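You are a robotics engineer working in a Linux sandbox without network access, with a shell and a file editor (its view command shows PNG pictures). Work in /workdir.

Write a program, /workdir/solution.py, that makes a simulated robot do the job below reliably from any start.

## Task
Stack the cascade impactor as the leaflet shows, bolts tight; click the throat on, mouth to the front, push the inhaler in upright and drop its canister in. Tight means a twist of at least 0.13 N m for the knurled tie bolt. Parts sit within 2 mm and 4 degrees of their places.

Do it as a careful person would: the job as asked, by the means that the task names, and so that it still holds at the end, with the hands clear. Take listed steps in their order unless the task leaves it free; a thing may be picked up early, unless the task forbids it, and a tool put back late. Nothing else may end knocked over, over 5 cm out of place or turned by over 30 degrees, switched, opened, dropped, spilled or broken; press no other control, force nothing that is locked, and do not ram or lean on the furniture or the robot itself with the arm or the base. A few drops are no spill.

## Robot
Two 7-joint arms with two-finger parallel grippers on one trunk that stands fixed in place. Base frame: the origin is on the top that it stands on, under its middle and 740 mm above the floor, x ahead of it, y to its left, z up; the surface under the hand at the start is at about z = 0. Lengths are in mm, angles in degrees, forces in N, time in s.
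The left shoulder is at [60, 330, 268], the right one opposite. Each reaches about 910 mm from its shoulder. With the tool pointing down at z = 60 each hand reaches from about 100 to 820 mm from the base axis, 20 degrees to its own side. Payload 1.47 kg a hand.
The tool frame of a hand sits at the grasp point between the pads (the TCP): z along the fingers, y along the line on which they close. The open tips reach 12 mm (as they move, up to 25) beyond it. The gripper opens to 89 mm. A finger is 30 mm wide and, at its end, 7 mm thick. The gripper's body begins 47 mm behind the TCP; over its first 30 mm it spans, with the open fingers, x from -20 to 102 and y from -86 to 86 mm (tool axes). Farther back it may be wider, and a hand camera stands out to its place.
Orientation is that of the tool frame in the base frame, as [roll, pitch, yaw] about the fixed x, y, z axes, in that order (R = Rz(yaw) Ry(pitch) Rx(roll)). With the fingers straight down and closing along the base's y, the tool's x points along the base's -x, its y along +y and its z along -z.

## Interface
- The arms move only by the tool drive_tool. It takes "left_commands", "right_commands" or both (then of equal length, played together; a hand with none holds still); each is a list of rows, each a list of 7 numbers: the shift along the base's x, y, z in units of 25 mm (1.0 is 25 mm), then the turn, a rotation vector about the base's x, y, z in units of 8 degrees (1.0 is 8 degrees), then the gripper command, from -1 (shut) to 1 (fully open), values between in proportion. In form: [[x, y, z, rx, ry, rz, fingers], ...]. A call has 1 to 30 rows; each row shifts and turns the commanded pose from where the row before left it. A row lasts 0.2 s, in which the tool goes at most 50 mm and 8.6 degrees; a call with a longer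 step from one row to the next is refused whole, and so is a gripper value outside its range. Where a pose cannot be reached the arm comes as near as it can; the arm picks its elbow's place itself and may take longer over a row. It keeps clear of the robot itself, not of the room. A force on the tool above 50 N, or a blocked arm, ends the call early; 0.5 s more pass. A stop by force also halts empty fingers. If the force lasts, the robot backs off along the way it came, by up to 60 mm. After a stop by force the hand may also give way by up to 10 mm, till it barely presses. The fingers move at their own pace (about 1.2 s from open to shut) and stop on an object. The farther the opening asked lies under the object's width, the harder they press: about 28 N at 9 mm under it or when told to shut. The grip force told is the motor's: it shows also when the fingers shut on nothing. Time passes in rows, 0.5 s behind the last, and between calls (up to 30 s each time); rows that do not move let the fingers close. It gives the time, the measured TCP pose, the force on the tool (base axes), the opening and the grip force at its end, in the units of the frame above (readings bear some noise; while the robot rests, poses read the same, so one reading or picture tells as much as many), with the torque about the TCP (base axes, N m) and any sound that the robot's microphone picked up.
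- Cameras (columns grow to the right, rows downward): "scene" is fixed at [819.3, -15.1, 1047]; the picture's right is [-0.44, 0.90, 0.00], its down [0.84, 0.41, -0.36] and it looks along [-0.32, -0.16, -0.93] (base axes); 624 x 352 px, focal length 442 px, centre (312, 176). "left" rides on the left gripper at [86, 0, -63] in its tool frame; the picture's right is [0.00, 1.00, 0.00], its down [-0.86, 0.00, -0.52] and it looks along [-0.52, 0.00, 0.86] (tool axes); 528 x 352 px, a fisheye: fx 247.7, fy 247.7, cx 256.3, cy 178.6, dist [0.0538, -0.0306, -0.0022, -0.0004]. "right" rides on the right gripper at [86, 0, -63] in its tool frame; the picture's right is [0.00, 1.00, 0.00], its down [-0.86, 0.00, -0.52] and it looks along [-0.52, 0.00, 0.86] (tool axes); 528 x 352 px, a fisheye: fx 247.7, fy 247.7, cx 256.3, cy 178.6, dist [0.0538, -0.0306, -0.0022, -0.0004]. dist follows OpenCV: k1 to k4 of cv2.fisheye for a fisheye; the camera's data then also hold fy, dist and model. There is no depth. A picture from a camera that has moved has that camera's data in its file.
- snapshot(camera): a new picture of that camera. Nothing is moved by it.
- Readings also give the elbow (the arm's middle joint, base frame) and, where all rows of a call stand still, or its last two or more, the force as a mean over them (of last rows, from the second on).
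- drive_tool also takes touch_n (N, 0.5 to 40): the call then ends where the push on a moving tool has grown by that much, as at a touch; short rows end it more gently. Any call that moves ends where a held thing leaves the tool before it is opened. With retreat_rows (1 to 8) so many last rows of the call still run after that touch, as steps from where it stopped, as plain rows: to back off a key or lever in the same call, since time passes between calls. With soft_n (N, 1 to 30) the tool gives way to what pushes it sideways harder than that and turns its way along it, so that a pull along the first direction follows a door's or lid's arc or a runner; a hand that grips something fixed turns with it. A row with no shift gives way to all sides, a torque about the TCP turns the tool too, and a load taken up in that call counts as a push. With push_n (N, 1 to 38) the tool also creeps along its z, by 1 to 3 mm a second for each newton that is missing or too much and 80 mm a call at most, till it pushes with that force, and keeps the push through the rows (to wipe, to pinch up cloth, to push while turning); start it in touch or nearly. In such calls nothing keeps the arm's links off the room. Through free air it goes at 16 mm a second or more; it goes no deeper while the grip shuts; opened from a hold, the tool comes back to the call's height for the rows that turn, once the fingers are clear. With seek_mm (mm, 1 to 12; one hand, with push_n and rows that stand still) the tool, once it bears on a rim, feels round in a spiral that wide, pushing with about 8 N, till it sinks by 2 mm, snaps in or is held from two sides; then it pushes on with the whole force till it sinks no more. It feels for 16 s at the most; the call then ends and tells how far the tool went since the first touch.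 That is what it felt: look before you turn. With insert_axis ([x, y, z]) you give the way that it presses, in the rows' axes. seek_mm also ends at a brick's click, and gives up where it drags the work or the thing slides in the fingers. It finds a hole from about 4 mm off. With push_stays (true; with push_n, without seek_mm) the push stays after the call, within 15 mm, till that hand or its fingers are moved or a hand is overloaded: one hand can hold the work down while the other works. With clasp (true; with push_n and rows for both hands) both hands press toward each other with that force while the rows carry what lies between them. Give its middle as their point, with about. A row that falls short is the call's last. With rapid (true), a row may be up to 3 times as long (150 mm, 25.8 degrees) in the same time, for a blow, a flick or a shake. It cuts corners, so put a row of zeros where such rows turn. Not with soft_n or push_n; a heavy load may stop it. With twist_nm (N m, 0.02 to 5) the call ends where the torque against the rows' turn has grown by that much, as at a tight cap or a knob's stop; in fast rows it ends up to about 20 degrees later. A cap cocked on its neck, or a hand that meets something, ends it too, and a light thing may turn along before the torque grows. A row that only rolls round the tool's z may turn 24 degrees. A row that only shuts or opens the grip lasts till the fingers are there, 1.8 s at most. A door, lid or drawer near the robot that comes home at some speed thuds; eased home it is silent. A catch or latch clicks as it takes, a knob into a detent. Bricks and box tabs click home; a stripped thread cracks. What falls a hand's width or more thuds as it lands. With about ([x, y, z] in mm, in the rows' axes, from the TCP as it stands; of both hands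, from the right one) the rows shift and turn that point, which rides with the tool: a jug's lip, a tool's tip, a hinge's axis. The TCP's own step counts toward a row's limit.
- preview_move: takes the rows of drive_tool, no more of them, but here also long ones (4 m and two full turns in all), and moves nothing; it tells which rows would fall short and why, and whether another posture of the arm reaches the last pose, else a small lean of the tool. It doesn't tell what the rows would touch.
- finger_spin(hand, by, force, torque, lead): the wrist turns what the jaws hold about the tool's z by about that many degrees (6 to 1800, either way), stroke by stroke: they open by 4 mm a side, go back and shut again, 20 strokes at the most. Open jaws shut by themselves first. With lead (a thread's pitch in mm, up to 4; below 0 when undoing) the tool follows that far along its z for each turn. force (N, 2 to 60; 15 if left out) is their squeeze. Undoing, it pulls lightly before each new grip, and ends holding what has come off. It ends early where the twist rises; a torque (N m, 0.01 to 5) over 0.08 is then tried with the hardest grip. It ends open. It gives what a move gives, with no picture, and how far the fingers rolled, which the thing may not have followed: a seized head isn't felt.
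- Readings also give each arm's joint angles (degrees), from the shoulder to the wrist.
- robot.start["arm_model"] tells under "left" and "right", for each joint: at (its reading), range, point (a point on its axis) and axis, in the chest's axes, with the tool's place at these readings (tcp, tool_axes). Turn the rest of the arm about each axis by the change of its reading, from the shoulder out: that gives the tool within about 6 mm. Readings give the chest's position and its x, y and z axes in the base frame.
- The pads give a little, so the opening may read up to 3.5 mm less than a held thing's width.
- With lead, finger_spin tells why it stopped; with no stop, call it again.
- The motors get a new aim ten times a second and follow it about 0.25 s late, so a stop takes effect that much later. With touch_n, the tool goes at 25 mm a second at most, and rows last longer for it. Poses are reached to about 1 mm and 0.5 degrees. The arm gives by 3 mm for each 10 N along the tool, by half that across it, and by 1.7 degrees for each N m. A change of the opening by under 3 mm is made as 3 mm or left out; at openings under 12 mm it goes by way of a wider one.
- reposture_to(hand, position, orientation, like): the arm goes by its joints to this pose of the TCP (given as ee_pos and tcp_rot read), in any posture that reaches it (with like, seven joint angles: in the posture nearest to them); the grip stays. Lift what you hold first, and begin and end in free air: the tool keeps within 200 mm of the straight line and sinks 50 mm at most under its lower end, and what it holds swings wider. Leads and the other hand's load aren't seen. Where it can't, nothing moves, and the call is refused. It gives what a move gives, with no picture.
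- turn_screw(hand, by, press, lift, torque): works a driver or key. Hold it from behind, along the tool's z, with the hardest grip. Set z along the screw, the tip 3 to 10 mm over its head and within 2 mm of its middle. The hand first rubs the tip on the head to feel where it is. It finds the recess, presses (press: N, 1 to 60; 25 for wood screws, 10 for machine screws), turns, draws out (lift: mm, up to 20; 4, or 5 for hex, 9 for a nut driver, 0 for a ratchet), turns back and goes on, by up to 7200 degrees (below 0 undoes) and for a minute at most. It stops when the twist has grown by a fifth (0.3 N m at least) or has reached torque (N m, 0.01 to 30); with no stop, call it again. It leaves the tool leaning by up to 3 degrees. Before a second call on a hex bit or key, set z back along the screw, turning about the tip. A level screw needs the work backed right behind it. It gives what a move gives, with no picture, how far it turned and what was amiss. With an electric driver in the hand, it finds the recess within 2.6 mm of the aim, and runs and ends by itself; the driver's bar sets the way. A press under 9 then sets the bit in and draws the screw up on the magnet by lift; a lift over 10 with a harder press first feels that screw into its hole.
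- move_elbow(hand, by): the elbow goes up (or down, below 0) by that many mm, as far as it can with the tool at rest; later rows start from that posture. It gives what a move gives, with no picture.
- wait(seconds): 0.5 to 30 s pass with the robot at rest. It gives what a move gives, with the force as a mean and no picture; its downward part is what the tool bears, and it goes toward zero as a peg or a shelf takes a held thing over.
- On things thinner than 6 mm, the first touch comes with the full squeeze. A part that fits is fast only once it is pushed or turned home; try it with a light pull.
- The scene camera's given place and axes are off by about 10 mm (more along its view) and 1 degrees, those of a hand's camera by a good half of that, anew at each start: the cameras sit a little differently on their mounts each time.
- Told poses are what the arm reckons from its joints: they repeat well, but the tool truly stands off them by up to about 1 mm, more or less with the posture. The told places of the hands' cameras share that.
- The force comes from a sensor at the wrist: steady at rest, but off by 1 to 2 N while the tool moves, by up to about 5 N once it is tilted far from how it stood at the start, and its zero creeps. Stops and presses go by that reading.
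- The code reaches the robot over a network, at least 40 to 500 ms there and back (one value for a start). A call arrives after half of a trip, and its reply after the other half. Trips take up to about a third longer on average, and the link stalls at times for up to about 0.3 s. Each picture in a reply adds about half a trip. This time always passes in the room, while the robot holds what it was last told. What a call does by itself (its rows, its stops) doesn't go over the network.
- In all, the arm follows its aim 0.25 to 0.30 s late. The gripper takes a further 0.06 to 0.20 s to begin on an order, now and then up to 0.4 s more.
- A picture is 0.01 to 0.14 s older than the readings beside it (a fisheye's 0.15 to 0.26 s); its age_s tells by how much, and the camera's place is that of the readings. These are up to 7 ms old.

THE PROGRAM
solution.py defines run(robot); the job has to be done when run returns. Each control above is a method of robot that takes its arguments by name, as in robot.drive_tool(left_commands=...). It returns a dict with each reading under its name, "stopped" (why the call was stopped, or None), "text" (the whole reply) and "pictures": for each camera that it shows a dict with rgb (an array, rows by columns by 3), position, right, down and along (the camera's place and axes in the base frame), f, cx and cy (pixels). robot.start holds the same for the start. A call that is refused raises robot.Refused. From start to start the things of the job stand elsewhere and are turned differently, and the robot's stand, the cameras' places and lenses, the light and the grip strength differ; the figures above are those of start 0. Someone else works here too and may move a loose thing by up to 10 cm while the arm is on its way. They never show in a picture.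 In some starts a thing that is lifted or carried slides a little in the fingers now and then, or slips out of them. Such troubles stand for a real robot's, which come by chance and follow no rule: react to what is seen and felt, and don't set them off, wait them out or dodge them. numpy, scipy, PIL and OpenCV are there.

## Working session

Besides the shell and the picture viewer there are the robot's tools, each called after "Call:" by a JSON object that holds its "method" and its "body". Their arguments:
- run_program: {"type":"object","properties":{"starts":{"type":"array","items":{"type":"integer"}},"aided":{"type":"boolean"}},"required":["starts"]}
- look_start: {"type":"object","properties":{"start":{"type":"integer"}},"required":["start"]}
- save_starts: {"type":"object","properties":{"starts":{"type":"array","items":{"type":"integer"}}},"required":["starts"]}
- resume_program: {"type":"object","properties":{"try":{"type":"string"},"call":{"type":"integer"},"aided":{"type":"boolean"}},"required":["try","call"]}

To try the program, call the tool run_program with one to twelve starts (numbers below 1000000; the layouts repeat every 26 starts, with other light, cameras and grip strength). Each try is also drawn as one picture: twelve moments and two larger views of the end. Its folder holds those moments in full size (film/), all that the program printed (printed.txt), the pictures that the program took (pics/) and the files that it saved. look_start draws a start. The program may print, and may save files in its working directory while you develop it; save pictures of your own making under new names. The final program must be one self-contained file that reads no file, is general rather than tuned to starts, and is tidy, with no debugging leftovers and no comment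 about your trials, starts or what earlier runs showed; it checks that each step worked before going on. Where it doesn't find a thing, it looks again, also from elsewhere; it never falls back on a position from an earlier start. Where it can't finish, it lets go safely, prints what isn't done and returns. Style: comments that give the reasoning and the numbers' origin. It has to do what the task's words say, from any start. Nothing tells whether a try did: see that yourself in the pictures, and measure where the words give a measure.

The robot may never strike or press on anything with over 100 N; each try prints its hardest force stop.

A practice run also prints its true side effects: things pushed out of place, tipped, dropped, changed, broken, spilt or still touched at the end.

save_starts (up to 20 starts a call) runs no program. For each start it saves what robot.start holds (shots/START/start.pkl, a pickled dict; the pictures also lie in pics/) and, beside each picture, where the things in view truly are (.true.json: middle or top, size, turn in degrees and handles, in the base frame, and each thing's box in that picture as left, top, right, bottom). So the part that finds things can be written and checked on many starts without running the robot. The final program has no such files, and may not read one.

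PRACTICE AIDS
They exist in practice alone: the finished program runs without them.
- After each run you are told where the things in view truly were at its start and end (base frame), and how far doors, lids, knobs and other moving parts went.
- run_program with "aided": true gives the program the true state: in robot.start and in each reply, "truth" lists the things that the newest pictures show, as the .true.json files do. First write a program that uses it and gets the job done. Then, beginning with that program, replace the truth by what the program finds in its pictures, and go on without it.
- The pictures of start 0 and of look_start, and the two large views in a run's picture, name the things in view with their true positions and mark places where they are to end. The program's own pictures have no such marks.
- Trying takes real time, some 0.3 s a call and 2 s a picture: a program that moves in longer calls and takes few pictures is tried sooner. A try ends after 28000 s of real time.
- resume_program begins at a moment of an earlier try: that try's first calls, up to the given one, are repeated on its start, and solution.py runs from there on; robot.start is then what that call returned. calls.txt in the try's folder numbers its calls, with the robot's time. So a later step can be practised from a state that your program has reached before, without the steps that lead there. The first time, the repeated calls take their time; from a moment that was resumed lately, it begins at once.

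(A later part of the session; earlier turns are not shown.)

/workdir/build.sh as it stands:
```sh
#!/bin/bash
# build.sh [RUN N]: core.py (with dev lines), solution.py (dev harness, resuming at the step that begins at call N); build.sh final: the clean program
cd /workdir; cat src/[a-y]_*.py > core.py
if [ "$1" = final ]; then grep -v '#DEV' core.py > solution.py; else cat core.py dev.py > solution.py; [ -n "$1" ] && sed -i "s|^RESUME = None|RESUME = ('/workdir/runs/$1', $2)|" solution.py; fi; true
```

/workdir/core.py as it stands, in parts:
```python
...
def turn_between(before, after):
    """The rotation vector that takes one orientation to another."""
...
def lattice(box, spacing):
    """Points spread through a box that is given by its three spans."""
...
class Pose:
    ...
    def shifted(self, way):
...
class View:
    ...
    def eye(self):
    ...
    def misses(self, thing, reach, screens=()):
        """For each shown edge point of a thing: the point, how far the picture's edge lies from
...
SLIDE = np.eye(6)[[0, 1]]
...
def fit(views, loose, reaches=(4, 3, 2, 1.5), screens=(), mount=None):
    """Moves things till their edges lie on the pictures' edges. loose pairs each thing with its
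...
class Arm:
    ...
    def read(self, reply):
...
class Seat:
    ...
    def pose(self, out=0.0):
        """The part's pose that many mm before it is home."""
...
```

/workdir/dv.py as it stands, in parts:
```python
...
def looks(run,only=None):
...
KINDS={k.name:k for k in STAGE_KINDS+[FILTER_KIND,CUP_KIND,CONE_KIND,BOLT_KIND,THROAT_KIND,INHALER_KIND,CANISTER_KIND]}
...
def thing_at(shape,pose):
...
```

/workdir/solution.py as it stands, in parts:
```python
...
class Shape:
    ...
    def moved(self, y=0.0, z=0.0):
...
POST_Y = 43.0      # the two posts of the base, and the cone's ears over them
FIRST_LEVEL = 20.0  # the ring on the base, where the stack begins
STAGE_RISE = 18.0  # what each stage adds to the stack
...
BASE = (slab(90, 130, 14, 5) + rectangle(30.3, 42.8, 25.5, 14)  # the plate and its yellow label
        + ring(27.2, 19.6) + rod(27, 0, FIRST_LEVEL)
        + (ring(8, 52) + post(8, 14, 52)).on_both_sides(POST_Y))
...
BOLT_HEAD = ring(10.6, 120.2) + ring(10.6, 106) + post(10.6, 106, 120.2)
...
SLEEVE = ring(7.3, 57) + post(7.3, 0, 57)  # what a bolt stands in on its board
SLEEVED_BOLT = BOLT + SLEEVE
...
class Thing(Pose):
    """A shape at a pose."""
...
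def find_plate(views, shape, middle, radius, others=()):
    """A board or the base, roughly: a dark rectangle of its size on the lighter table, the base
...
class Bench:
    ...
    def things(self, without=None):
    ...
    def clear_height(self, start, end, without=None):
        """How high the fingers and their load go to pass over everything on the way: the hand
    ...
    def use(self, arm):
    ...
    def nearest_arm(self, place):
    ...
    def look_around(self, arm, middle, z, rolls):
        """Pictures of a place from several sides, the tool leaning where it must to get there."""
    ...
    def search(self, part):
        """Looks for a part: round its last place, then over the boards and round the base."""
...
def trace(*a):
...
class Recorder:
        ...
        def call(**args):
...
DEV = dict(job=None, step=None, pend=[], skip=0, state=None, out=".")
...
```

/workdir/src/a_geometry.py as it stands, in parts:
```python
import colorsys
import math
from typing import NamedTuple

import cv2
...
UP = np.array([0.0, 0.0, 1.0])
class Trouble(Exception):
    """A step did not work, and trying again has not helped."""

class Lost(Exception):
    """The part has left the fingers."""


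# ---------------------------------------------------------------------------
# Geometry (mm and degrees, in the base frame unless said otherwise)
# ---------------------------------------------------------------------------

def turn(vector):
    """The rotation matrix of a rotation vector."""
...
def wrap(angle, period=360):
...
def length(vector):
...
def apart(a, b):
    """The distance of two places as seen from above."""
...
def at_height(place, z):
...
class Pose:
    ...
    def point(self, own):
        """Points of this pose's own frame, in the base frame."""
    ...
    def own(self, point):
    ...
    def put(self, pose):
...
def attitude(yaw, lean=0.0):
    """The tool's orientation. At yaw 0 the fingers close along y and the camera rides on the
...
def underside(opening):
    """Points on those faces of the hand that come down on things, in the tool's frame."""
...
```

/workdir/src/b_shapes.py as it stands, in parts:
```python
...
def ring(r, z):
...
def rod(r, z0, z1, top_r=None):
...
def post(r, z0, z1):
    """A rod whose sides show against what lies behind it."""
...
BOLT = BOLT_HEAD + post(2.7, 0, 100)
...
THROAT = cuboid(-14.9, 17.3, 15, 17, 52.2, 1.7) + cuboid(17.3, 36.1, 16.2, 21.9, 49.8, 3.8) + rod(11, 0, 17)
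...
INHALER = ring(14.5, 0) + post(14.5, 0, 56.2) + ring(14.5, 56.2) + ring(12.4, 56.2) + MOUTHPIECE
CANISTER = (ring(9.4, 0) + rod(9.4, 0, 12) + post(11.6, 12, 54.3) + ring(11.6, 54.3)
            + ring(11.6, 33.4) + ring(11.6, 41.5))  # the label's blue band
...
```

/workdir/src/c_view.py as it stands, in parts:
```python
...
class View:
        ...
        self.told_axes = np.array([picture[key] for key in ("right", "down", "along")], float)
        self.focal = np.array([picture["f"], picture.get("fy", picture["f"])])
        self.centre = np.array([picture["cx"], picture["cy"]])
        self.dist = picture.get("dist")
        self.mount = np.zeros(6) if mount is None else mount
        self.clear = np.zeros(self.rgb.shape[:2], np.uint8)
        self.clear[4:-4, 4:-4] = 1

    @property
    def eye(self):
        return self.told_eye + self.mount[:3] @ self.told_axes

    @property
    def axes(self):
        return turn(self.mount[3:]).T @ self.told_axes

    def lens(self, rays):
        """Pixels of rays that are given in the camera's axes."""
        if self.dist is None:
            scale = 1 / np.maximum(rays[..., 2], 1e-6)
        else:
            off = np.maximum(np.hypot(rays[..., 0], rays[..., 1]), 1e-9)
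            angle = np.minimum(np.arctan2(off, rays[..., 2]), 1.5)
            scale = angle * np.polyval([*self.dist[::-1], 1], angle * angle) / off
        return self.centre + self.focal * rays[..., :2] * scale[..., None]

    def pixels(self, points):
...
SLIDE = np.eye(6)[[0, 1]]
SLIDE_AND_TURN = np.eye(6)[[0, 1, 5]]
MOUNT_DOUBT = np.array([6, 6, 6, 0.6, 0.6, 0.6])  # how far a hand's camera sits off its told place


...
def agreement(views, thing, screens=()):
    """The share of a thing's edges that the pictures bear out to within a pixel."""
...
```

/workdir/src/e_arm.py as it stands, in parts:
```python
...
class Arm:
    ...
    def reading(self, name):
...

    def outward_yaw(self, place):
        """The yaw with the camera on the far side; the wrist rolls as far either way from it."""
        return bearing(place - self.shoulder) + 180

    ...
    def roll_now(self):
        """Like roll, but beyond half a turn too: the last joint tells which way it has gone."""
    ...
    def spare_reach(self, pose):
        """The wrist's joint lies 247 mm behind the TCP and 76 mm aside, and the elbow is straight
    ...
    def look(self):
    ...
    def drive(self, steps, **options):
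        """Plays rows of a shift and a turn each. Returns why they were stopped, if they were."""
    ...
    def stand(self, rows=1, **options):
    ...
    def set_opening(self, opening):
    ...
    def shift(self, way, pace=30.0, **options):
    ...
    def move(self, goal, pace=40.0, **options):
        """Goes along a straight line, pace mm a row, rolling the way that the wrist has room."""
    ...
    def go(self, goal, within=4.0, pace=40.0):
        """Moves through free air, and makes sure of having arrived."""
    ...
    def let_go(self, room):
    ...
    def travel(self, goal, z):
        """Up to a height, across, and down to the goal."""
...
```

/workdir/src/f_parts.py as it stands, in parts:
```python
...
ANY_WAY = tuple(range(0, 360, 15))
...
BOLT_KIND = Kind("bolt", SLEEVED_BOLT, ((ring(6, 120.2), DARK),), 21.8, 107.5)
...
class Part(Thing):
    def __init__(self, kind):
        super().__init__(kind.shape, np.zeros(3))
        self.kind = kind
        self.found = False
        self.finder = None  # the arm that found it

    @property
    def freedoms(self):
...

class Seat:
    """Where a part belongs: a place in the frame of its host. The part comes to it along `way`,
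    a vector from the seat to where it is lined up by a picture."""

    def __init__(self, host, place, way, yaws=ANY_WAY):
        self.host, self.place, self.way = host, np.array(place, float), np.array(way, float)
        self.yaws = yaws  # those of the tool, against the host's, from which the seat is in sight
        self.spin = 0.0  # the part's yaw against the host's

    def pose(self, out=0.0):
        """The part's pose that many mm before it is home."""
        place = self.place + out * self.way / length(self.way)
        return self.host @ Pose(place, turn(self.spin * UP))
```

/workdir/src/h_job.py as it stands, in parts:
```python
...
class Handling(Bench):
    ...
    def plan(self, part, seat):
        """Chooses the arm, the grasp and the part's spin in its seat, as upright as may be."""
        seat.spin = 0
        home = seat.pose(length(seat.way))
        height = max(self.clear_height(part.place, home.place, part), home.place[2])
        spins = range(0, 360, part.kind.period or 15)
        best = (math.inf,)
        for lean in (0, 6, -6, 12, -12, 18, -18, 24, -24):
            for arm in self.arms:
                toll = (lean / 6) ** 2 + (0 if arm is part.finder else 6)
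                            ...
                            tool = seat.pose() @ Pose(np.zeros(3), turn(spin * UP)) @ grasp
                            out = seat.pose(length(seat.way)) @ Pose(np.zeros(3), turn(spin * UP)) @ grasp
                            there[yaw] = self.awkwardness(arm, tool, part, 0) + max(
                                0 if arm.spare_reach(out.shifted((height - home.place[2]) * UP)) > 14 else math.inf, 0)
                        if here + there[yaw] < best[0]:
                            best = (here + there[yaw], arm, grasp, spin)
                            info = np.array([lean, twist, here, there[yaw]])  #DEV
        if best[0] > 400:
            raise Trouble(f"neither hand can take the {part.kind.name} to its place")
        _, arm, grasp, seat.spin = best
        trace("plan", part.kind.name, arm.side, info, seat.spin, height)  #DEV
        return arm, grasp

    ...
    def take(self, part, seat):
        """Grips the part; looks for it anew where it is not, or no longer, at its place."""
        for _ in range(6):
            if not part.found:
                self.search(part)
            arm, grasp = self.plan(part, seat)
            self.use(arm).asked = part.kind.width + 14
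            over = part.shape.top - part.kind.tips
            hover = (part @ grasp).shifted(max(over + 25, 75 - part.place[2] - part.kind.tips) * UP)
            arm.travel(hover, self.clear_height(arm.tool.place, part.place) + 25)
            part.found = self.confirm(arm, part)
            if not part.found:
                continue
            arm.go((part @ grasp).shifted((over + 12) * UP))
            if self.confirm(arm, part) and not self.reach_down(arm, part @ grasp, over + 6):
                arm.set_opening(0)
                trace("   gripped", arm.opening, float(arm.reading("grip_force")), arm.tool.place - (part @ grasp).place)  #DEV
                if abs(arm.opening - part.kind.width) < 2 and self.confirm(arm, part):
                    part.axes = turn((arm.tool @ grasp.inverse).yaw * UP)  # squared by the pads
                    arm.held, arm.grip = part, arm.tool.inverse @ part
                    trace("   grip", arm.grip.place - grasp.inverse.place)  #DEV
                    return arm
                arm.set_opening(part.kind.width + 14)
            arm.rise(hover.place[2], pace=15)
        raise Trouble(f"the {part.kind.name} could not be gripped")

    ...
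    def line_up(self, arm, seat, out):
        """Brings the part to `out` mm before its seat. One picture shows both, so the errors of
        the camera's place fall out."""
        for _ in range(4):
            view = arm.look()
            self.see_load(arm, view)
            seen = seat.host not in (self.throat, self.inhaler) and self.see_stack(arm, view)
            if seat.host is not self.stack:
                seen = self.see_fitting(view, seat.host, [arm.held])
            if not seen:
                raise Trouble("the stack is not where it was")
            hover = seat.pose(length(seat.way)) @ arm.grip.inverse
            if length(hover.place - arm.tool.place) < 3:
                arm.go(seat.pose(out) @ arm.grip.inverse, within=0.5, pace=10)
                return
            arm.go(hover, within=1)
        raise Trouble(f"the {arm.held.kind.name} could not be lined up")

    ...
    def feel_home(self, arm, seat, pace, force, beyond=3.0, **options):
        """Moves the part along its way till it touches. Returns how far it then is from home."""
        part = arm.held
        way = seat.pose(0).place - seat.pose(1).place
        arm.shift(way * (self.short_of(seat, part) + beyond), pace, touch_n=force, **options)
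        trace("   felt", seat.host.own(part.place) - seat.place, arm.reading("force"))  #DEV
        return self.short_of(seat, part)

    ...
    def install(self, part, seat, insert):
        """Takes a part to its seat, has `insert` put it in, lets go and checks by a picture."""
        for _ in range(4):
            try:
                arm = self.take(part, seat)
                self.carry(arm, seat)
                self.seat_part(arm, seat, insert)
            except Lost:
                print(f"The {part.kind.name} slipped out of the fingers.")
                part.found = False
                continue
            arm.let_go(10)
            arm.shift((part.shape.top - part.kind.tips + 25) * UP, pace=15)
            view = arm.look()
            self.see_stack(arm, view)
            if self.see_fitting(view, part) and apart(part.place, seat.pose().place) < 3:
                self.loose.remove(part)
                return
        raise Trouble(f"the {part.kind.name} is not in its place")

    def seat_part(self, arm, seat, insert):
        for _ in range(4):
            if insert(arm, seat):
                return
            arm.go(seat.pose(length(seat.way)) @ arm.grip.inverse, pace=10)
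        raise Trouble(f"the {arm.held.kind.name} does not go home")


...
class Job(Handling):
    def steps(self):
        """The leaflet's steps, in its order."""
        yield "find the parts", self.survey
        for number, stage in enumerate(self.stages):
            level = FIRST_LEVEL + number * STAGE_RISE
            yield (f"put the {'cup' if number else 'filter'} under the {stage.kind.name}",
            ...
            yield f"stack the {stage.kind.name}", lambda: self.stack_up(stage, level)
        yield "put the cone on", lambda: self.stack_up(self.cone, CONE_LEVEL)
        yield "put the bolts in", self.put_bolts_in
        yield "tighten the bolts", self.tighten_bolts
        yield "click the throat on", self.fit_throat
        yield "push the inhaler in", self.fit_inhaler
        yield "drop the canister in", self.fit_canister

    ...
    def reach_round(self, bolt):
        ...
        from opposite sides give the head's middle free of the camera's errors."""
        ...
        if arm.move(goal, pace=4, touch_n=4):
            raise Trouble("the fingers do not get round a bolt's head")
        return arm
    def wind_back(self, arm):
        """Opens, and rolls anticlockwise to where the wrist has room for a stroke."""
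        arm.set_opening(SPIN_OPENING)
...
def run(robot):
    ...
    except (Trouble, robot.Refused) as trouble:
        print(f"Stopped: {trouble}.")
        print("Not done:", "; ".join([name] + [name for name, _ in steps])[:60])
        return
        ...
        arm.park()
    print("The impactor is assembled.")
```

View /workdir/v/a.png

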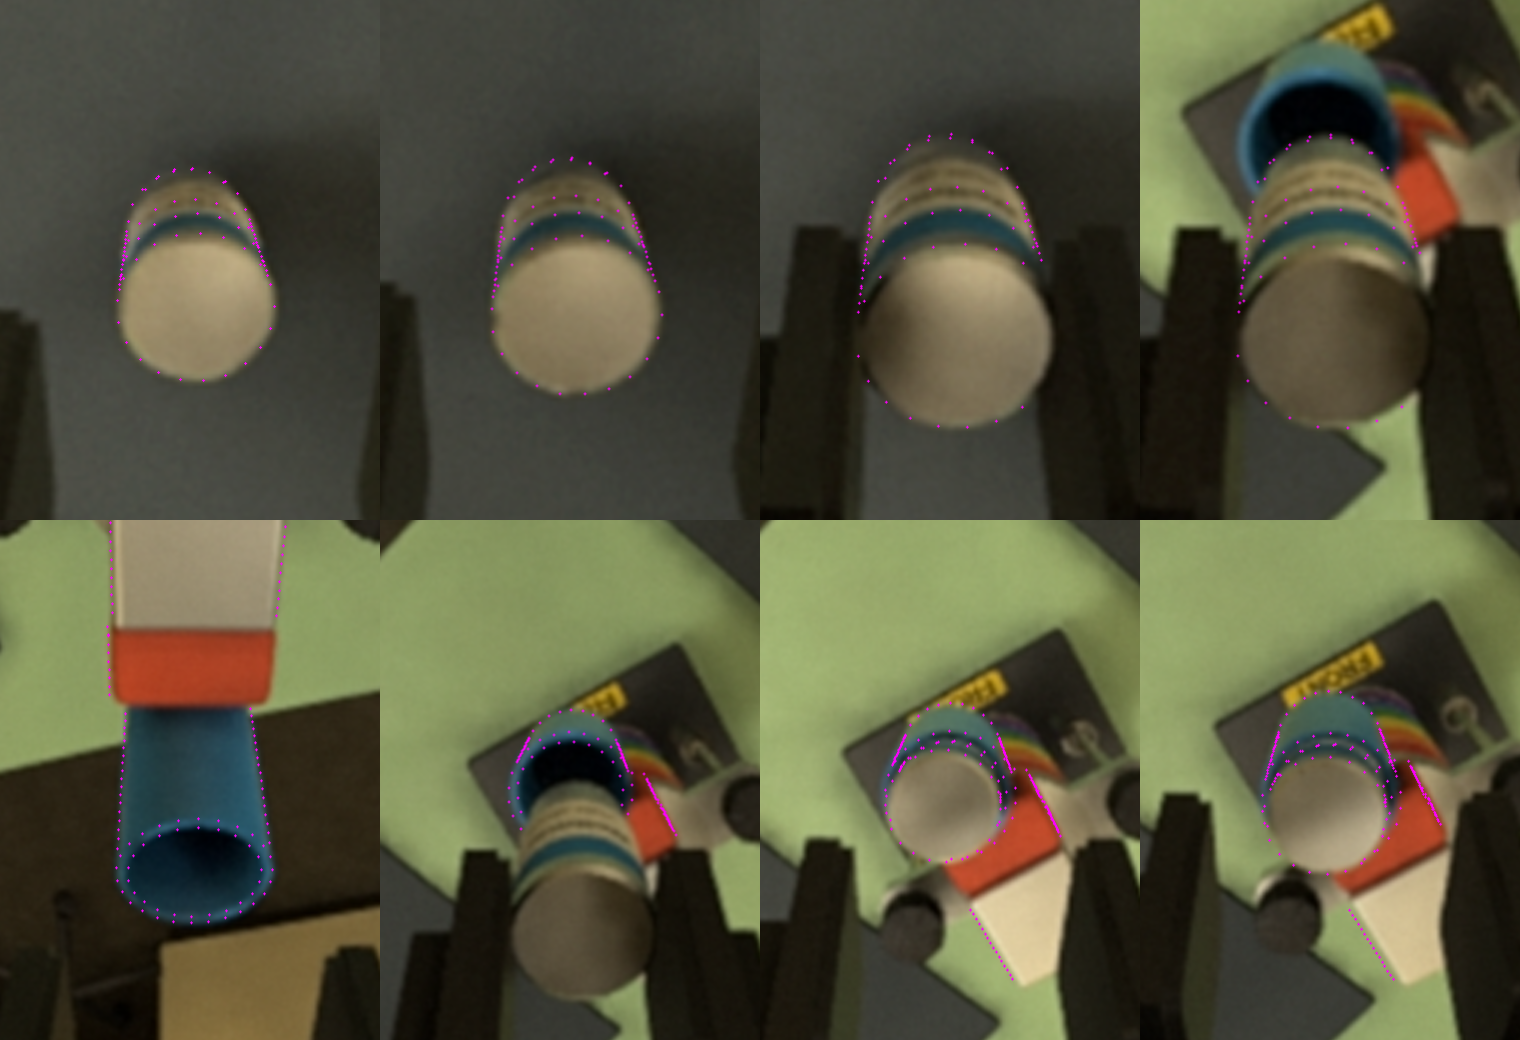

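```bash
cd /workdir; python3 - <<'E'
p='src/b_shapes.py'; s=open(p).read()
a=s.index("CANISTER = "); b=s.index("TRUNK = ")
s=s[:a]+'''CANISTER = (ring(10.2, 0) + rod(10.2, 0, 8) + post(11.7, 8, 54.2) + ring(11.7, 54.2)
            + ring(11.7, 42.6))  # the label's blue band
'''+s[b:]
open(p,'w').write(s)
E
./build.sh; cat > t20.py <<'E'
# free fits of held parts in the line-up pictures: bias against the fit with the height known
exec(open('dv.py').read())
rng=np.random.default_rng(0); res={}
def close(v,t,scr):
    o=v.misses(t,1.5,scr)[1]; return np.nansum(np.exp(-(o/0.6)**2))/max(len(o),12)
for r in sys.argv[1:]:
    L=looks(r); seen=set()
    for v in L.values():
        if v.held is None or v.held in seen: continue
        seen.add(v.held); name,pose,_=v.parts[v.held]; shape=BOLT if name=='bolt' else KINDS[name].shape
        scr=[thing_at(THROAT,v.pose['throat'])] if name=='inhaler' else []
        ref=thing_at(shape,pose); fit([v],[(ref,SLIDE)],(4,2,1.5),scr); A=v.tool.axes
        d=rng.uniform(-5,5,3)*[1,0,1]; belief=ref.shifted(A@d); out=[]
        for fr in (np.eye(6)[:3],np.vstack([np.eye(6)[:3],[0,0,0,*A[:,1]]])):
            T=[]
            for way in lattice(((-4,4),(0,0),(-4,4)),4):
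                t=thing_at(shape,belief.shifted(A@way)); fit([v],[(t,fr)],(6,4,3,2,1.5,1.5),scr); T.append((close(v,t,scr),t))
            s,t=max(T,key=lambda x:x[0]); e=(t.place-ref.place)@A; out+=[e[0],e[2]]+([turn_between(ref.axes,t.axes)@A[:,1]] if len(fr)>3 else [])
        res.setdefault(name.split()[-1],[]).append(out)
for k,a in res.items():
    a=np.array(a); print(k,len(a),'mean',a.mean(0),'sd',a.std(0),'max',abs(a).max(0))
E
(python3 t20.py 025_start0 024_start6 029_start0 > v/o1.txt & python3 t20.py 024_start2 024_start11 027_start0 > v/o2.txt; wait); cat v/o1.txt v/o2.txt
```

```text
filter 2 mean [-1.11  1.28 -0.88  1.08  0.3 ] sd [0.19 0.19 0.27 0.26 0.05] max [1.3  1.47 1.15 1.35 0.35]
stage 12 mean [ 0.45 -0.55 -0.3  -0.18 -0.78] sd [0.55 0.69 0.66 0.68 0.57] max [1.26 1.46 1.94 1.01 2.08]
cup 10 mean [-0.43  0.52 -0.59  0.44 -0.16] sd [0.9  1.19 1.06 0.99 1.79] max [3.06 4.05 2.24 1.86 2.92]
cone 2 mean [-0.03  0.04 -0.29 -0.09 -0.88] sd [0.02 0.02 0.05 0.04 0.03] max [0.06 0.07 0.34 0.13 0.9 ]
bolt 4 mean [-1.92  2.29 -0.91  1.06  0.07] sd [0.52 1.   1.46 0.78 1.28] max [2.76 3.93 3.03 1.68 1.97]
throat 1 mean [ 0.75 -0.81  0.97 -0.8   0.28] sd [0. 0. 0. 0. 0.] max [0.75 0.81 0.97 0.8  0.28]
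inhaler 2 mean [ 0.01 -0.01  0.07  0.01  0.12] sd [0.1  0.14 0.17 0.15 0.1 ] max [0.11 0.15 0.24 0.16 0.22]
canister 1 mean [ 0.63 -0.73  1.78 -4.16 -2.78] sd [0. 0. 0. 0. 0.] max [0.63 0.73 1.78 4.16 2.78]
filter 2 mean [-0.96  1.32 -0.97  1.31 -0.05] sd [0.9  1.28 0.61 1.04 0.37] max [1.86 2.59 1.58 2.35 0.42]
stage 12 mean [ 0.7  -0.85 -0.08 -0.72 -1.16] sd [0.76 0.93 0.9  0.45 1.06] max [2.17 2.65 2.54 1.49 2.45]
cup 10 mean [-0.2   0.44 -0.14  0.04 -1.04] sd [1.31 1.73 1.05 1.13 1.16] max [2.67 4.25 2.67 2.97 2.25]
cone 1 mean [ 1.03 -1.33  0.93 -1.69 -0.91] sd [0. 0. 0. 0. 0.] max [1.03 1.33 0.93 1.69 0.91]
bolt 2 mean [-2.54  1.28  1.94 -2.69 -0.57] sd [1.45 0.39 2.29 3.43 0.84] max [3.99 1.67 4.24 6.12 1.4 ]
throat 1 mean [ 0.61 -0.6   0.89 -0.56  0.36] sd [0. 0. 0. 0. 0.] max [0.61 0.6  0.89 0.56 0.36]
inhaler 1 mean [ 0.34 -0.54  0.69 -0.35  0.71] sd [0. 0. 0. 0. 0.] max [0.34 0.54 0.69 0.35 0.71]
```

```bash
cd /workdir; cp src/h_job.py /tmp/h_job_old.py; cat > src/h_handling.py <<'E'


# ---------------------------------------------------------------------------
# Taking a part and bringing it to its seat
# ---------------------------------------------------------------------------

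class Handling(Bench):
    def awkwardness(self, arm, tool, part, highest):
        """What it costs to have the tool there, and on its way at `highest`: crowding by other
        things, a nearly straight arm, and a wrist near the end of its roll (175 degrees)."""
        spare = min(arm.spare_reach(tool), arm.spare_reach(highest))
        roll = abs(arm.roll(tool))
        if spare < 14 or roll > 165:
            return math.inf
        points = tool.point(underside(part.kind.width + 12))
        near = [thing for thing in self.things(without=part) + [self.trunk]
                if apart(thing.place, tool.place) < 220]
        gaps = np.concatenate([[8]] + [thing.shape.gaps(thing.own(points)) for thing in near])
        crowding = np.sum(np.maximum(8 - gaps, 0) ** 2)
        return crowding + (max(35 - spare, 0) / 10) ** 2 + (roll / 110) ** 4

    def plan(self, part, seat):
        """Chooses the arm, the grasp and the part's spin in its seat, as upright as may be."""
        seat.spin = 0
        home, hover = seat.pose(), seat.hover()
        height = max(self.clear_height(part.place, hover.place, part), hover.place[2])
        lifted, arriving = (Pose(at_height(p.place, height), p.axes) for p in (part, hover))
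        best = (math.inf,)
        for lean, arm in itertools.product((0, 6, -6, 12, -12, 18, -18, 24, -24), self.arms):
            toll = (lean / 6) ** 2 + (0 if arm is part.finder else 6)
            costs_there = {}  # by the tool's yaw against the seat's host
            for twist in part.kind.twists if toll < best[0] else ():
                grasp = part.grasp(twist, lean)
                cost = toll + self.awkwardness(arm, part @ grasp, part, lifted @ grasp)
                for spin in range(0, 360, part.kind.period or 15) if cost < best[0] else ():
                    yaw = (twist + spin) % 360
                    if yaw in seat.yaws and yaw not in costs_there:
                        spun = Pose(np.zeros(3), turn(spin * UP)) @ grasp
                        costs_there[yaw] = self.awkwardness(arm, home @ spun, part, arriving @ spun)
                    if cost + costs_there.get(yaw, math.inf) < best[0]:
                        best = (cost + costs_there[yaw], arm, grasp, spin)
                        info = np.array([lean, twist, cost, costs_there[yaw]])  #DEV
        if best[0] > 400:
            raise Trouble(f"neither hand can take the {part.kind.name} to its place")
        _, arm, grasp, seat.spin = best
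        trace("plan", part.kind.name, arm.side, info, seat.spin, height)  #DEV
        return arm, grasp

    def see(self, view, part, freedoms):
        """Refines a part's pose by a picture. Returns whether the picture bears it out."""
        screens, before = self.things(without=part), Pose(part.place, part.axes)
        fit([view], [(part, freedoms)], (6, 4, 2, 1.5), screens)
        trace("   see", part.kind.name, before.own(part.place), wrap(part.yaw - before.yaw), agreement([view], part, screens))  #DEV
        if agreement([view], part, screens) > 0.5:
            return True
        part.put(before)
        return False

    def take(self, part, seat):
        """Grips the part; looks for it anew where it is not, or no longer, at its place."""
        for _ in range(6):
            if not part.found:
                self.search(part)
            arm, grasp = self.plan(part, seat)
            self.use(arm).asked = part.kind.width + 14
            over = part.shape.top - part.kind.tips  # this far up, the fingers are clear of it
            hover = (part @ grasp).shifted(max(over + 25, 75 - part.place[2] - part.kind.tips) * UP)
            arm.travel(hover, self.clear_height(arm.tool.place, part.place) + 25)
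            part.found = self.see(arm.look(), part, part.freedoms)
            if not part.found:
                continue
            arm.go((part @ grasp).shifted((over + 12) * UP))
            if self.see(arm.look(), part, part.freedoms) and self.grip(arm, part, grasp, over):
                return arm
            arm.rise(hover.place[2], pace=15)
        raise Trouble(f"the {part.kind.name} could not be gripped")

    def grip(self, arm, part, grasp, over):
        """Comes down round the part, shuts the fingers and measures how it lies in them."""
        arm.go((part @ grasp).shifted((over + 6) * UP), within=0.8)
        if arm.move(part @ grasp, pace=5, touch_n=6):
            return False
        arm.set_opening(0)
        trace("   gripped", arm.opening, float(arm.reading("grip_force")), arm.tool.place - (part @ grasp).place)  #DEV
        part.axes = turn((arm.tool @ grasp.inverse).yaw * UP)  # the pads have squared it up
        if abs(arm.opening - part.kind.width) > 2 or not self.see(arm.look(), part, SLIDE):
            arm.set_opening(part.kind.width + 14)
            return False
        arm.held, arm.grip = part, arm.tool.inverse @ part
        part.origin = Pose(part.place, part.axes)
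        if part.shape is SLEEVED_BOLT:  # it is drawn out of its sleeve, slowly
            self.sleeves.append(Thing(SLEEVE, part.place))
            part.shape = BOLT
            arm.shift((SLEEVE.top + 8) * UP, pace=10)
        return True

    def carry(self, arm, goal):
        """Takes the part that is held over all that stands in the way, to a pose."""
        part = arm.held
        height = self.clear_height(part.place, goal.place, part)
        arm.travel(goal @ arm.grip.inverse, height + arm.tool.place[2] - part.place[2])

    def release(self, arm):
        part = arm.held
        arm.let_go(10)
        arm.shift((part.shape.top - part.kind.tips + 25) * UP, pace=15)

    def put_back(self, arm):
        """Sets the part down by touch where it was taken from, and lets go."""
        part = arm.held
        drop = 12 + (SLEEVE.top if part.shape is BOLT else 12 if part is self.throat else 0)
        self.carry(arm, part.origin.shifted(drop * UP))
        arm.shift(-(drop + 10) * UP, pace=2, touch_n=4)
        self.release(arm)
        part.put(part.origin)

    def see_stack(self, views, rough=None):
        """Refines the pose of the stack, if the pictures bear it out; the fittings go along."""
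        stack = Thing(self.stack.shape, (rough or self.stack).place, (rough or self.stack).yaw)
        screens = self.fittings + [arm.held for arm in self.arms if arm.held]
        fit(views, [(stack, SLIDE_AND_TURN)], (6, 4, 2, 1.5), screens)
        trace("   stack", stack.place[:2], stack.yaw, agreement(views, stack, screens))  #DEV
        if agreement(views, stack, screens) < 0.5:
            return False
        for fitting in self.fittings:
            fitting.put(stack @ self.stack.inverse @ fitting)
        self.stack.put(stack)
        return True

    def find_stack(self, arm):
        """Looks for the stack from several sides; it stands loose and may have been moved."""
        top = max(thing.place[2] + thing.shape.top for thing in (self.stack, *self.fittings))
        hanging = length(arm.grip.place) if arm.held else 25
        for rolls in ((-70, 0, 70), (-120, -40, 40, 120)):
            trace("search stack")  #DEV
            views = self.look_around(arm, self.stack.place, max(top + hanging + 20, 180), rolls)
            rough, _ = find_plate(views, BASE, self.stack.place, 130)
            if self.see_stack(views) or self.see_stack(views, rough):
                return
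        raise Trouble("the stack was not found")

    def see_load(self, arm, view):
        """Measures how the part lies in the fingers now. Returns whether it has slid in them."""
        part, tool = arm.held, arm.tool
        before = tool @ arm.grip
        part.put(before)
        slid = not self.see(view, part, SLIDE) or length(part.place - before.place) > 1.8
        if slid:  # which way it went shows only in its size, so the best of several fits is kept
            guesses = [Thing(part.shape, before.place + tool.axes @ way, before.yaw)
                       for way in lattice(((-5, 5), (0, 0), (-5, 5)), 5)]
            for guess in guesses:
                fit([view], [(guess, SHIFT)], (6, 4, 3, 2, 1.5), self.fittings)
            part.put(max(guesses, key=lambda guess: agreement([view], guess, self.fittings)))
            trace("   SLID", (part.place - before.place) @ tool.axes, agreement([view], part, self.fittings))  #DEV
        arm.grip = tool.inverse @ part
        return slid

    def see_host(self, view, seat):
        """Refines the pose of what has the seat. The throat hides the stack from over its mouth."""
        seen = seat.host in (self.throat, self.inhaler) or self.see_stack([view])
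        if seat.host is self.stack:
            return seen
        return self.see(view, seat.host, SLIDE if seat.host is self.inhaler else SLIDE_AND_TURN)

    def line_up(self, arm, seat):
        """Brings the part in line with its seat. One picture shows both, so the errors of the
        camera's place fall out."""
        for _ in range(5):
            view = arm.look()
            if self.see_load(arm, view) and seat.host is self.stack:
                raise Slid  # these seats are so shallow that the height must be known
            if not self.see_host(view, seat):
                self.find_stack(arm)
                self.carry(arm, seat.hover())
            elif length(seat.hover().place - arm.held.place) > 3:
                arm.go(seat.hover() @ arm.grip.inverse, within=1)
            else:
                arm.go(seat.pose(seat.near) @ arm.grip.inverse, within=0.5, pace=10)
                return
        raise Trouble(f"the {arm.held.kind.name} could not be lined up")

    def feel_home(self, arm, seat, force, beyond=3.0):
        """Moves the part along its way till it touches. Returns how far it then is from home."""
        arm.shift(seat.inward * (seat.short_of(arm.held) + beyond), pace=1.5, touch_n=force)
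        trace("   felt", seat.host.own(arm.held.place) - seat.place, arm.reading("force"))  #DEV
        return seat.short_of(arm.held)

    def settle(self, arm, seat, force, rows=6):
        """Presses, giving way sideways, so that the seat's bevel centres the part. Returns how
        far it then is from home."""
        before = arm.tool  #DEV
        arm.stand(rows, push_n=force, soft_n=1, insert_axis=seat.inward.tolist())
        trace("   settled", seat.host.own(arm.held.place) - seat.place, "tool", before.own(arm.tool.place), turn_between(before.axes, arm.tool.axes), arm.reading("force"))  #DEV
        return seat.short_of(arm.held)

    def seat_part(self, arm, seat, insert):
        """A picture doesn't tell well how far along its line of sight a part is. So where the
        part won't go in, it is next taken to lie higher or lower in the fingers."""
        for change in (0, 0, 1.5, -3, 4.5, -6, 3):
            if change and seat.host is self.stack:
                raise Slid
            sight = arm.grip.place - arm.camera.place
            arm.grip = arm.grip.shifted(change * sight / sight[2])
            self.line_up(arm, seat)
            if insert(arm, seat):
                return
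            arm.shift(-seat.inward * (seat.far - seat.short_of(arm.held)), pace=6, soft_n=2)
        raise Trouble(f"the {arm.held.kind.name} does not go home")

    def is_seated(self, arm, part, seat):
        """Whether a picture, if need be from another side, shows the part at rest in its seat."""
        for roll in (0, 35, 35):
            if roll:
                swing = -math.copysign(roll, arm.roll_now())
                arm.go(Pose(arm.tool.place + 10 * UP, turn(swing * UP) @ arm.tool.axes))
            view = arm.look()
            self.see_host(view, seat)
            part.put(seat.rest())
            if self.see(view, part, SLIDE if part is self.inhaler else part.freedoms):
                return seat.host is not self.stack or apart(part.place, seat.rest().place) < 3
        part.found = False
        return False

    def install(self, part, seat, insert):
        """Takes a part to its seat, has `insert` put it in, lets go and checks by a picture."""
        for _ in range(5):
            try:
                arm = self.take(part, seat)
                try:
                    self.carry(arm, seat.hover())
                    self.seat_part(arm, seat, insert)
                except Slid:
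                    print(f"The {part.kind.name} is set down, to be taken anew.")
                    self.put_back(arm)
                    continue
            except Lost:
                print(f"The {part.kind.name} has slipped out of the fingers.")
                part.found = False
                continue
            self.release(arm)
            if self.is_seated(arm, part, seat):
                self.loose.remove(part)
                return
        raise Trouble(f"the {part.kind.name} is not in its place")

    def let_go_safely(self):
        """Puts back what a hand still holds, or else lowers it onto what is under it."""
        for arm in self.arms:
            with contextlib.suppress(Trouble, Lost, self.robot.Refused):
                if arm.held:
                    self.put_back(arm)
            with contextlib.suppress(Trouble, Lost, self.robot.Refused):
                if arm.held:
                    arm.shift(-arm.held.place[2] * UP, pace=5, touch_n=4)
                arm.let_go(8)
                arm.shift(60 * UP, pace=15)
E
cat > src/i_job.py <<'E'


# ---------------------------------------------------------------------------
# The job
# ---------------------------------------------------------------------------

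# Heights over the table, found by touch.
CONE_LEVEL = FIRST_LEVEL + 6 * STAGE_RISE
EAR_TOP = CONE_LEVEL + 14
BOLT_REST = 49.0    # a bolt's tip, as it stands on the thread in its post
BOLT_DOWN = 43.0    # and once its head is on the ear; the pitch is 1 mm
THROAT_LEVEL = 147.3

# The cone's neck stands close by a bolt's head: at this height of the TCP and this opening the
# fingers roll round the head and clear the neck by about 2 mm.
SPIN_HEIGHT = 181.3
SPIN_OPENING = 27.5
TIGHT = 0.13  # N m, as the task asks


class Job(Handling):
    def steps(self):
        """The leaflet's steps, in its order."""
        yield "find the parts", self.survey
        for number, stage in enumerate(self.stages):
            level, name = FIRST_LEVEL + number * STAGE_RISE, stage.kind.name
            if number:
                yield f"put a cup under the {name}", lambda: self.stack_up(self.next_cup(), level)
            else:
                yield "put the filter on the base", lambda: self.stack_up(self.filter, level)
            yield f"stack the {name}", lambda: self.stack_up(stage, level)
        yield "put the cone on", lambda: self.stack_up(self.cone, CONE_LEVEL)
        yield "put the bolts in", self.put_bolts_in
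        yield "tighten the bolts", self.tighten_bolts
        yield "click the throat on", self.fit_throat
        yield "push the inhaler in", self.fit_inhaler
        yield "drop the canister in", self.fit_canister

    def next_cup(self):
        """The cups are all alike; they are taken from right to left."""
        return min((cup for cup in self.cups if cup in self.loose), key=lambda cup: cup.place[1])

    def stack_up(self, part, level):
        def insert(arm, seat):
            # A part that stays on the seat's rim stands 2.5 to 3 mm high.
            return self.feel_home(arm, seat, 4) < 4.5 and self.settle(arm, seat, 5) < 1.5

        # The lowest parts are lined up from above the posts.
        self.install(part, Seat(self.stack, level * UP, max(22, 60 - level), 8), insert)
        if part is self.cone:  # the plays of the stages add up, so it is kept track of by itself
            part.axes = turn(wrap(part.yaw - self.stack.yaw, 180) * UP) @ self.stack.axes
            self.fittings.append(part)
        else:
            self.stack.shape += part.shape.moved(z=level)

    def put_bolts_in(self):
        for bolt, side in zip(sorted(self.bolts, key=lambda bolt: -length(bolt.place)), (-1, 1)):
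            self.put_bolt_in(bolt, side)

    def put_bolt_in(self, bolt, side):
        def insert(arm, seat):
            # Through the cone's ear first; then toward the post, and the loose cone goes along.
            arm.shift(-18 * UP, pace=2, touch_n=2)
            if seat.short_of(bolt) > ear - 8:
                return False
            over_post = self.stack.point([0, side * POST_Y, BOLT_REST + 12])
            arm.shift(over_post - bolt.place, pace=5, touch_n=5)
            return self.feel_home(arm, seat, 3, beyond=6) < 8 and self.settle(arm, seat, 3) < 4.5

        ear = EAR_TOP - BOLT_REST
        from_outside = [(yaw - 90 * side) % 360 for yaw in range(-45, 46, 15)]
        place = [0, side * POST_Y, BOLT_REST - CONE_LEVEL]
        self.install(bolt, Seat(self.cone, place, ear + 11, ear + 5, yaws=from_outside), insert)
        self.fittings.append(bolt)

    def see_head(self, bolt):
        """Measures where a bolt's head is, and returns the arm, which is then over it. Pictures
        from opposite sides give its middle free of the camera's errors. The fingers stand on
        either side of it, neither toward the cone's neck."""
        arm = self.use(self.nearest_arm(self.stack.place))
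        arm.asked, height = SPIN_OPENING, SPIN_HEIGHT + 25
        for _ in range(3):
            outward, views = arm.outward_yaw(bolt.place), []
            roll = np.clip((self.stack.yaw + 90 - outward) % 180, 25, 155)
            for yaw in (outward + roll - 180, outward + roll):
                arm.travel(Pose(at_height(bolt.place, height), attitude(yaw)), height)
                views.append(arm.look())
            self.see_stack(views)
            heads = [Thing(BOLT_HEAD, at_height(bolt.place, z)) for z in (BOLT_DOWN, BOLT_REST)]
            for head in heads:
                fit(views, [(head, SHIFT)], (6, 4, 3, 2, 1.5))
            head = max(heads, key=lambda head: agreement(views, head))
            trace("   head", self.stack.own(head.place), agreement(views, head), roll)  #DEV
            if agreement(views, head) > 0.5:
                bolt.place = head.place
                return arm
            self.find_stack(arm)
        raise Trouble("a bolt's head was not found")

    def reach_round(self, arm, bolt):
        """Lowers the open fingers round the head that they stand over."""
        goal = Pose(at_height(bolt.place, SPIN_HEIGHT), attitude(arm.tool.yaw))
        for _ in range(3):
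            arm.go(goal.shifted(18 * UP), within=0.6)
            if not arm.move(goal, pace=4, touch_n=4):
                return
        raise Trouble("the fingers do not get round a bolt's head")

    def wind_back(self, arm):
        """Opens, and rolls anticlockwise to where the wrist has room for a stroke."""
        arm.set_opening(SPIN_OPENING)
        angle = 135 - arm.roll_now()
        count = max(1, math.ceil(abs(angle) / 22.5))
        upright = turn_between(arm.tool.axes, attitude(arm.tool.yaw))
        rise = SPIN_HEIGHT - arm.tool.place[2]
        arm.drive([[0, 0, rise, *upright]] + [[0, 0, 0, 0, 0, angle / count]] * count)

    def leave(self, arm):
        arm.set_opening(SPIN_OPENING)
        arm.shift(25 * UP, pace=12)

    def spin(self, arm, angle):
        """Turns the head in strokes. The grip is light, so that the head can sink in it, and the
        hand gives way sideways, so that it doesn't drag the base about."""
        while True:
            stroke = min(angle, arm.roll_now() + 135)
            count = math.ceil(stroke / 22.5)
            arm.asked = BOLT_KIND.width - 4.8
            rows = [np.zeros(6)] * 2 + [[0, 0, 0, 0, 0, -stroke / count]] * count
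            angle -= stroke
            if arm.drive(rows, twist_nm=0.12, soft_n=2) or angle < 20:
                return
            self.wind_back(arm)

    def run_down(self, bolt):
        """Spins a bolt down till its head is just short of the ear. One that went on alone would
        lever the cone up on the other side, and lift the other bolt off its thread."""
        for _ in range(4):
            arm = self.see_head(bolt)
            if bolt.place[2] < BOLT_DOWN + 2:
                return
            # While it stands on the thread, its height is known better than the pictures tell.
            height = BOLT_REST if bolt.place[2] > BOLT_REST - 1.5 else bolt.place[2]
            self.reach_round(arm, bolt)
            self.spin(arm, 360 * (height - BOLT_DOWN - 0.5))
            self.leave(arm)
        raise Trouble("a bolt does not take its thread")

    def tighten(self, bolt, wanted):
        """Turns on with the hardest grip, in small steps, till the head bears that twist. It is
        read at rest, where the sensor is good to 0.02 N m. Returns what the head has borne."""
        arm = self.see_head(bolt)
        self.reach_round(arm, bolt)
        borne = 0
        for _ in range(4):
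            self.wind_back(arm)
            zero, twists = np.mean([arm.twist() for _ in range(3)]), [0]
            arm.asked = 0
            arm.stand(3, soft_n=2)
            while borne < wanted and arm.roll_now() > -125:
                arm.drive([[0, 0, 0, 0, 0, -5]] * 3)
                twists.append(arm.twist() - zero)
                borne = max(borne, min(twists[-2:]))
            trace("   twists", np.array(twists[1:]), arm.reading("force"), float(arm.reading("grip_force")))  #DEV
            # The fingers slip on the head at about 0.2 N m; weak ones may not get that far.
            if borne >= wanted or np.median(twists) > TIGHT:
                break
        self.leave(arm)
        return borne

    def tighten_bolts(self):
        """By turns, so that the cone stays level; the last round shows that both still hold."""
        for bolt in self.bolts:
            self.run_down(bolt)
        for wanted in (0.07, 0.18, 0.18):
            borne = [self.tighten(bolt, wanted) for bolt in self.bolts]
        print("The bolts bear", " and ".join(f"{twist:.2f}" for twist in borne), "N m.")
        if min(borne) < TIGHT:
            raise Trouble("a bolt does not get tight")

    def fit_throat(self):
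        def insert(arm, seat):
            # Its bore narrows 9 mm short of home. The catch takes at about 20 N.
            if self.feel_home(arm, seat, 4) > 14 or self.settle(arm, seat, 5, rows=12) > 6:
                return False
            for force in (10, 18, 23, 28):
                arm.stand(8, push_n=force, soft_n=2, insert_axis=seat.inward.tolist())
                trace("   pushed", force, seat.short_of(arm.held), arm.reading("force"))  #DEV
                if arm.heard:
                    return True
            return False

        self.install(self.throat, Seat(self.cone, (THROAT_LEVEL - CONE_LEVEL) * UP, 26, 20), insert)
        self.fittings.append(self.throat)

    def fit_inhaler(self):
        def insert(arm, seat):
            # It slides in easily; over 4 N at this height would tip the stack.
            return self.settle(arm, seat, 3, rows=25) < 3

        # The play in the throat's mouth lets it sag by 3 degrees.
        sag = Pose([0.2, 0, -0.6], turn([0, 3, 0]))
        seat = Seat(self.throat, [49.8, 0, 23.4], 26, 18, way=[1, 0, 0], sag=sag)
        self.install(self.inhaler, seat, insert)
        self.fittings.append(self.inhaler)

    def fit_canister(self):
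        def insert(arm, seat):
            # It is let go 3 mm over its seat, before the fingers meet the inhaler's rim.
            short = self.feel_home(arm, seat, 3, beyond=-3)
            if 38 < short < 46 and self.settle(arm, seat, 2, rows=3) < 38:
                short = self.feel_home(arm, seat, 3, beyond=-3)
            return short < 15

        self.install(self.canister, Seat(self.inhaler, 15 * UP, 51, 46), insert)
        self.fittings.append(self.canister)


def run(robot):
    job = Job(robot)
    steps = job.steps()
    for name, step in steps:
        trace("STEP", name)  #DEV
        try:
            step()
        except (Trouble, robot.Refused) as trouble:
            DEV["over"] = True; trace("TROUBLE", _tb.format_exc()); steps = ()  #DEV
            print(f"Stopped: {trouble}.")
            print("Not done:", "; ".join([name] + [later for later, _ in steps]))
            job.let_go_safely()
            return
    print("The impactor is assembled.")
E
rm src/h_job.py
python3 - <<'E'
p='src/f_parts.py'; s=open(p).read()
a=s.index("class Seat:")
s=s[:a]+'''class Seat:
    """Where a part belongs: a place in the frame of its host, with a way out from it. The part
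    is lined up by a picture `far` mm out, and goes on by touch from `near` mm out."""

    def __init__(self, host, place, far, near, way=UP, yaws=ANY_WAY, sag=None):
        self.host, self.far, self.near = host, far, near
        self.place, self.way = np.array(place, float), np.array(way, float)
        self.yaws = yaws  # those of the tool, against the host's, from which the seat is in sight
        self.sag = sag    # how the part moves once it is let go
        self.spin = 0.0   # the part's yaw against the host's

    def pose(self, out=0.0):
        """The part's pose that many mm before it is home."""
        return self.host @ Pose(self.place + out * self.way, turn(self.spin * UP))

    def hover(self):
        return self.pose(self.far)

    def rest(self):
        return self.pose() @ self.sag if self.sag else self.pose()

    @property
    def inward(self):
        return -self.host.axes @ self.way

    def short_of(self, part):
        """How many mm the part still has to go."""
        return float((self.host.own(part.place) - self.place) @ self.way)
'''
s=s.replace('''        self.finder = None  # the arm that found it
''','''        self.finder = None  # the arm that found it
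        self.origin = None  # the pose from which it was taken
''')
open(p,'w').write(s)
p='src/a_geometry.py'; s=open(p).read()
s=s.replace("import colorsys\n","import colorsys\nimport contextlib\nimport itertools\n")
s=s.replace('''class Lost(Exception):
    """The part has left the fingers."""
''','''class Lost(Exception):
    """The part has left the fingers."""


class Slid(Exception):
    """How the part lies in the fingers is no longer known well enough."""
''')
open(p,'w').write(s)
p='src/c_view.py'; s=open(p).read()
s=s.replace("SLIDE_AND_TURN = np.eye(6)[[0, 1, 5]]\n","SLIDE_AND_TURN = np.eye(6)[[0, 1, 5]]\nSHIFT = np.eye(6)[[0, 1, 2]]\n")
open(p,'w').write(s)
p='src/e_arm.py'; s=open(p).read()
s=s.replace('''    def outward_yaw(self, place):''','''    @property
    def heard(self):
        """Whether a catch took during the last call."""
        return any(sound in str(self.reply.get("heard")) for sound in ("snap", "click"))

    def twist(self):
        """The torque about the upright, at rest."""
        self.stand(3)
        return self.reading("ft_torque")[2]

    def outward_yaw(self, place):''')
open(p,'w').write(s)
E
./build.sh; python3 -c "exec(open('/workdir/solution.py').read())"; grep -n "park()" src/*.py
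```

```text
src/g_bench.py:45:                other.park()
src/g_bench.py:93:                arm.park()
```

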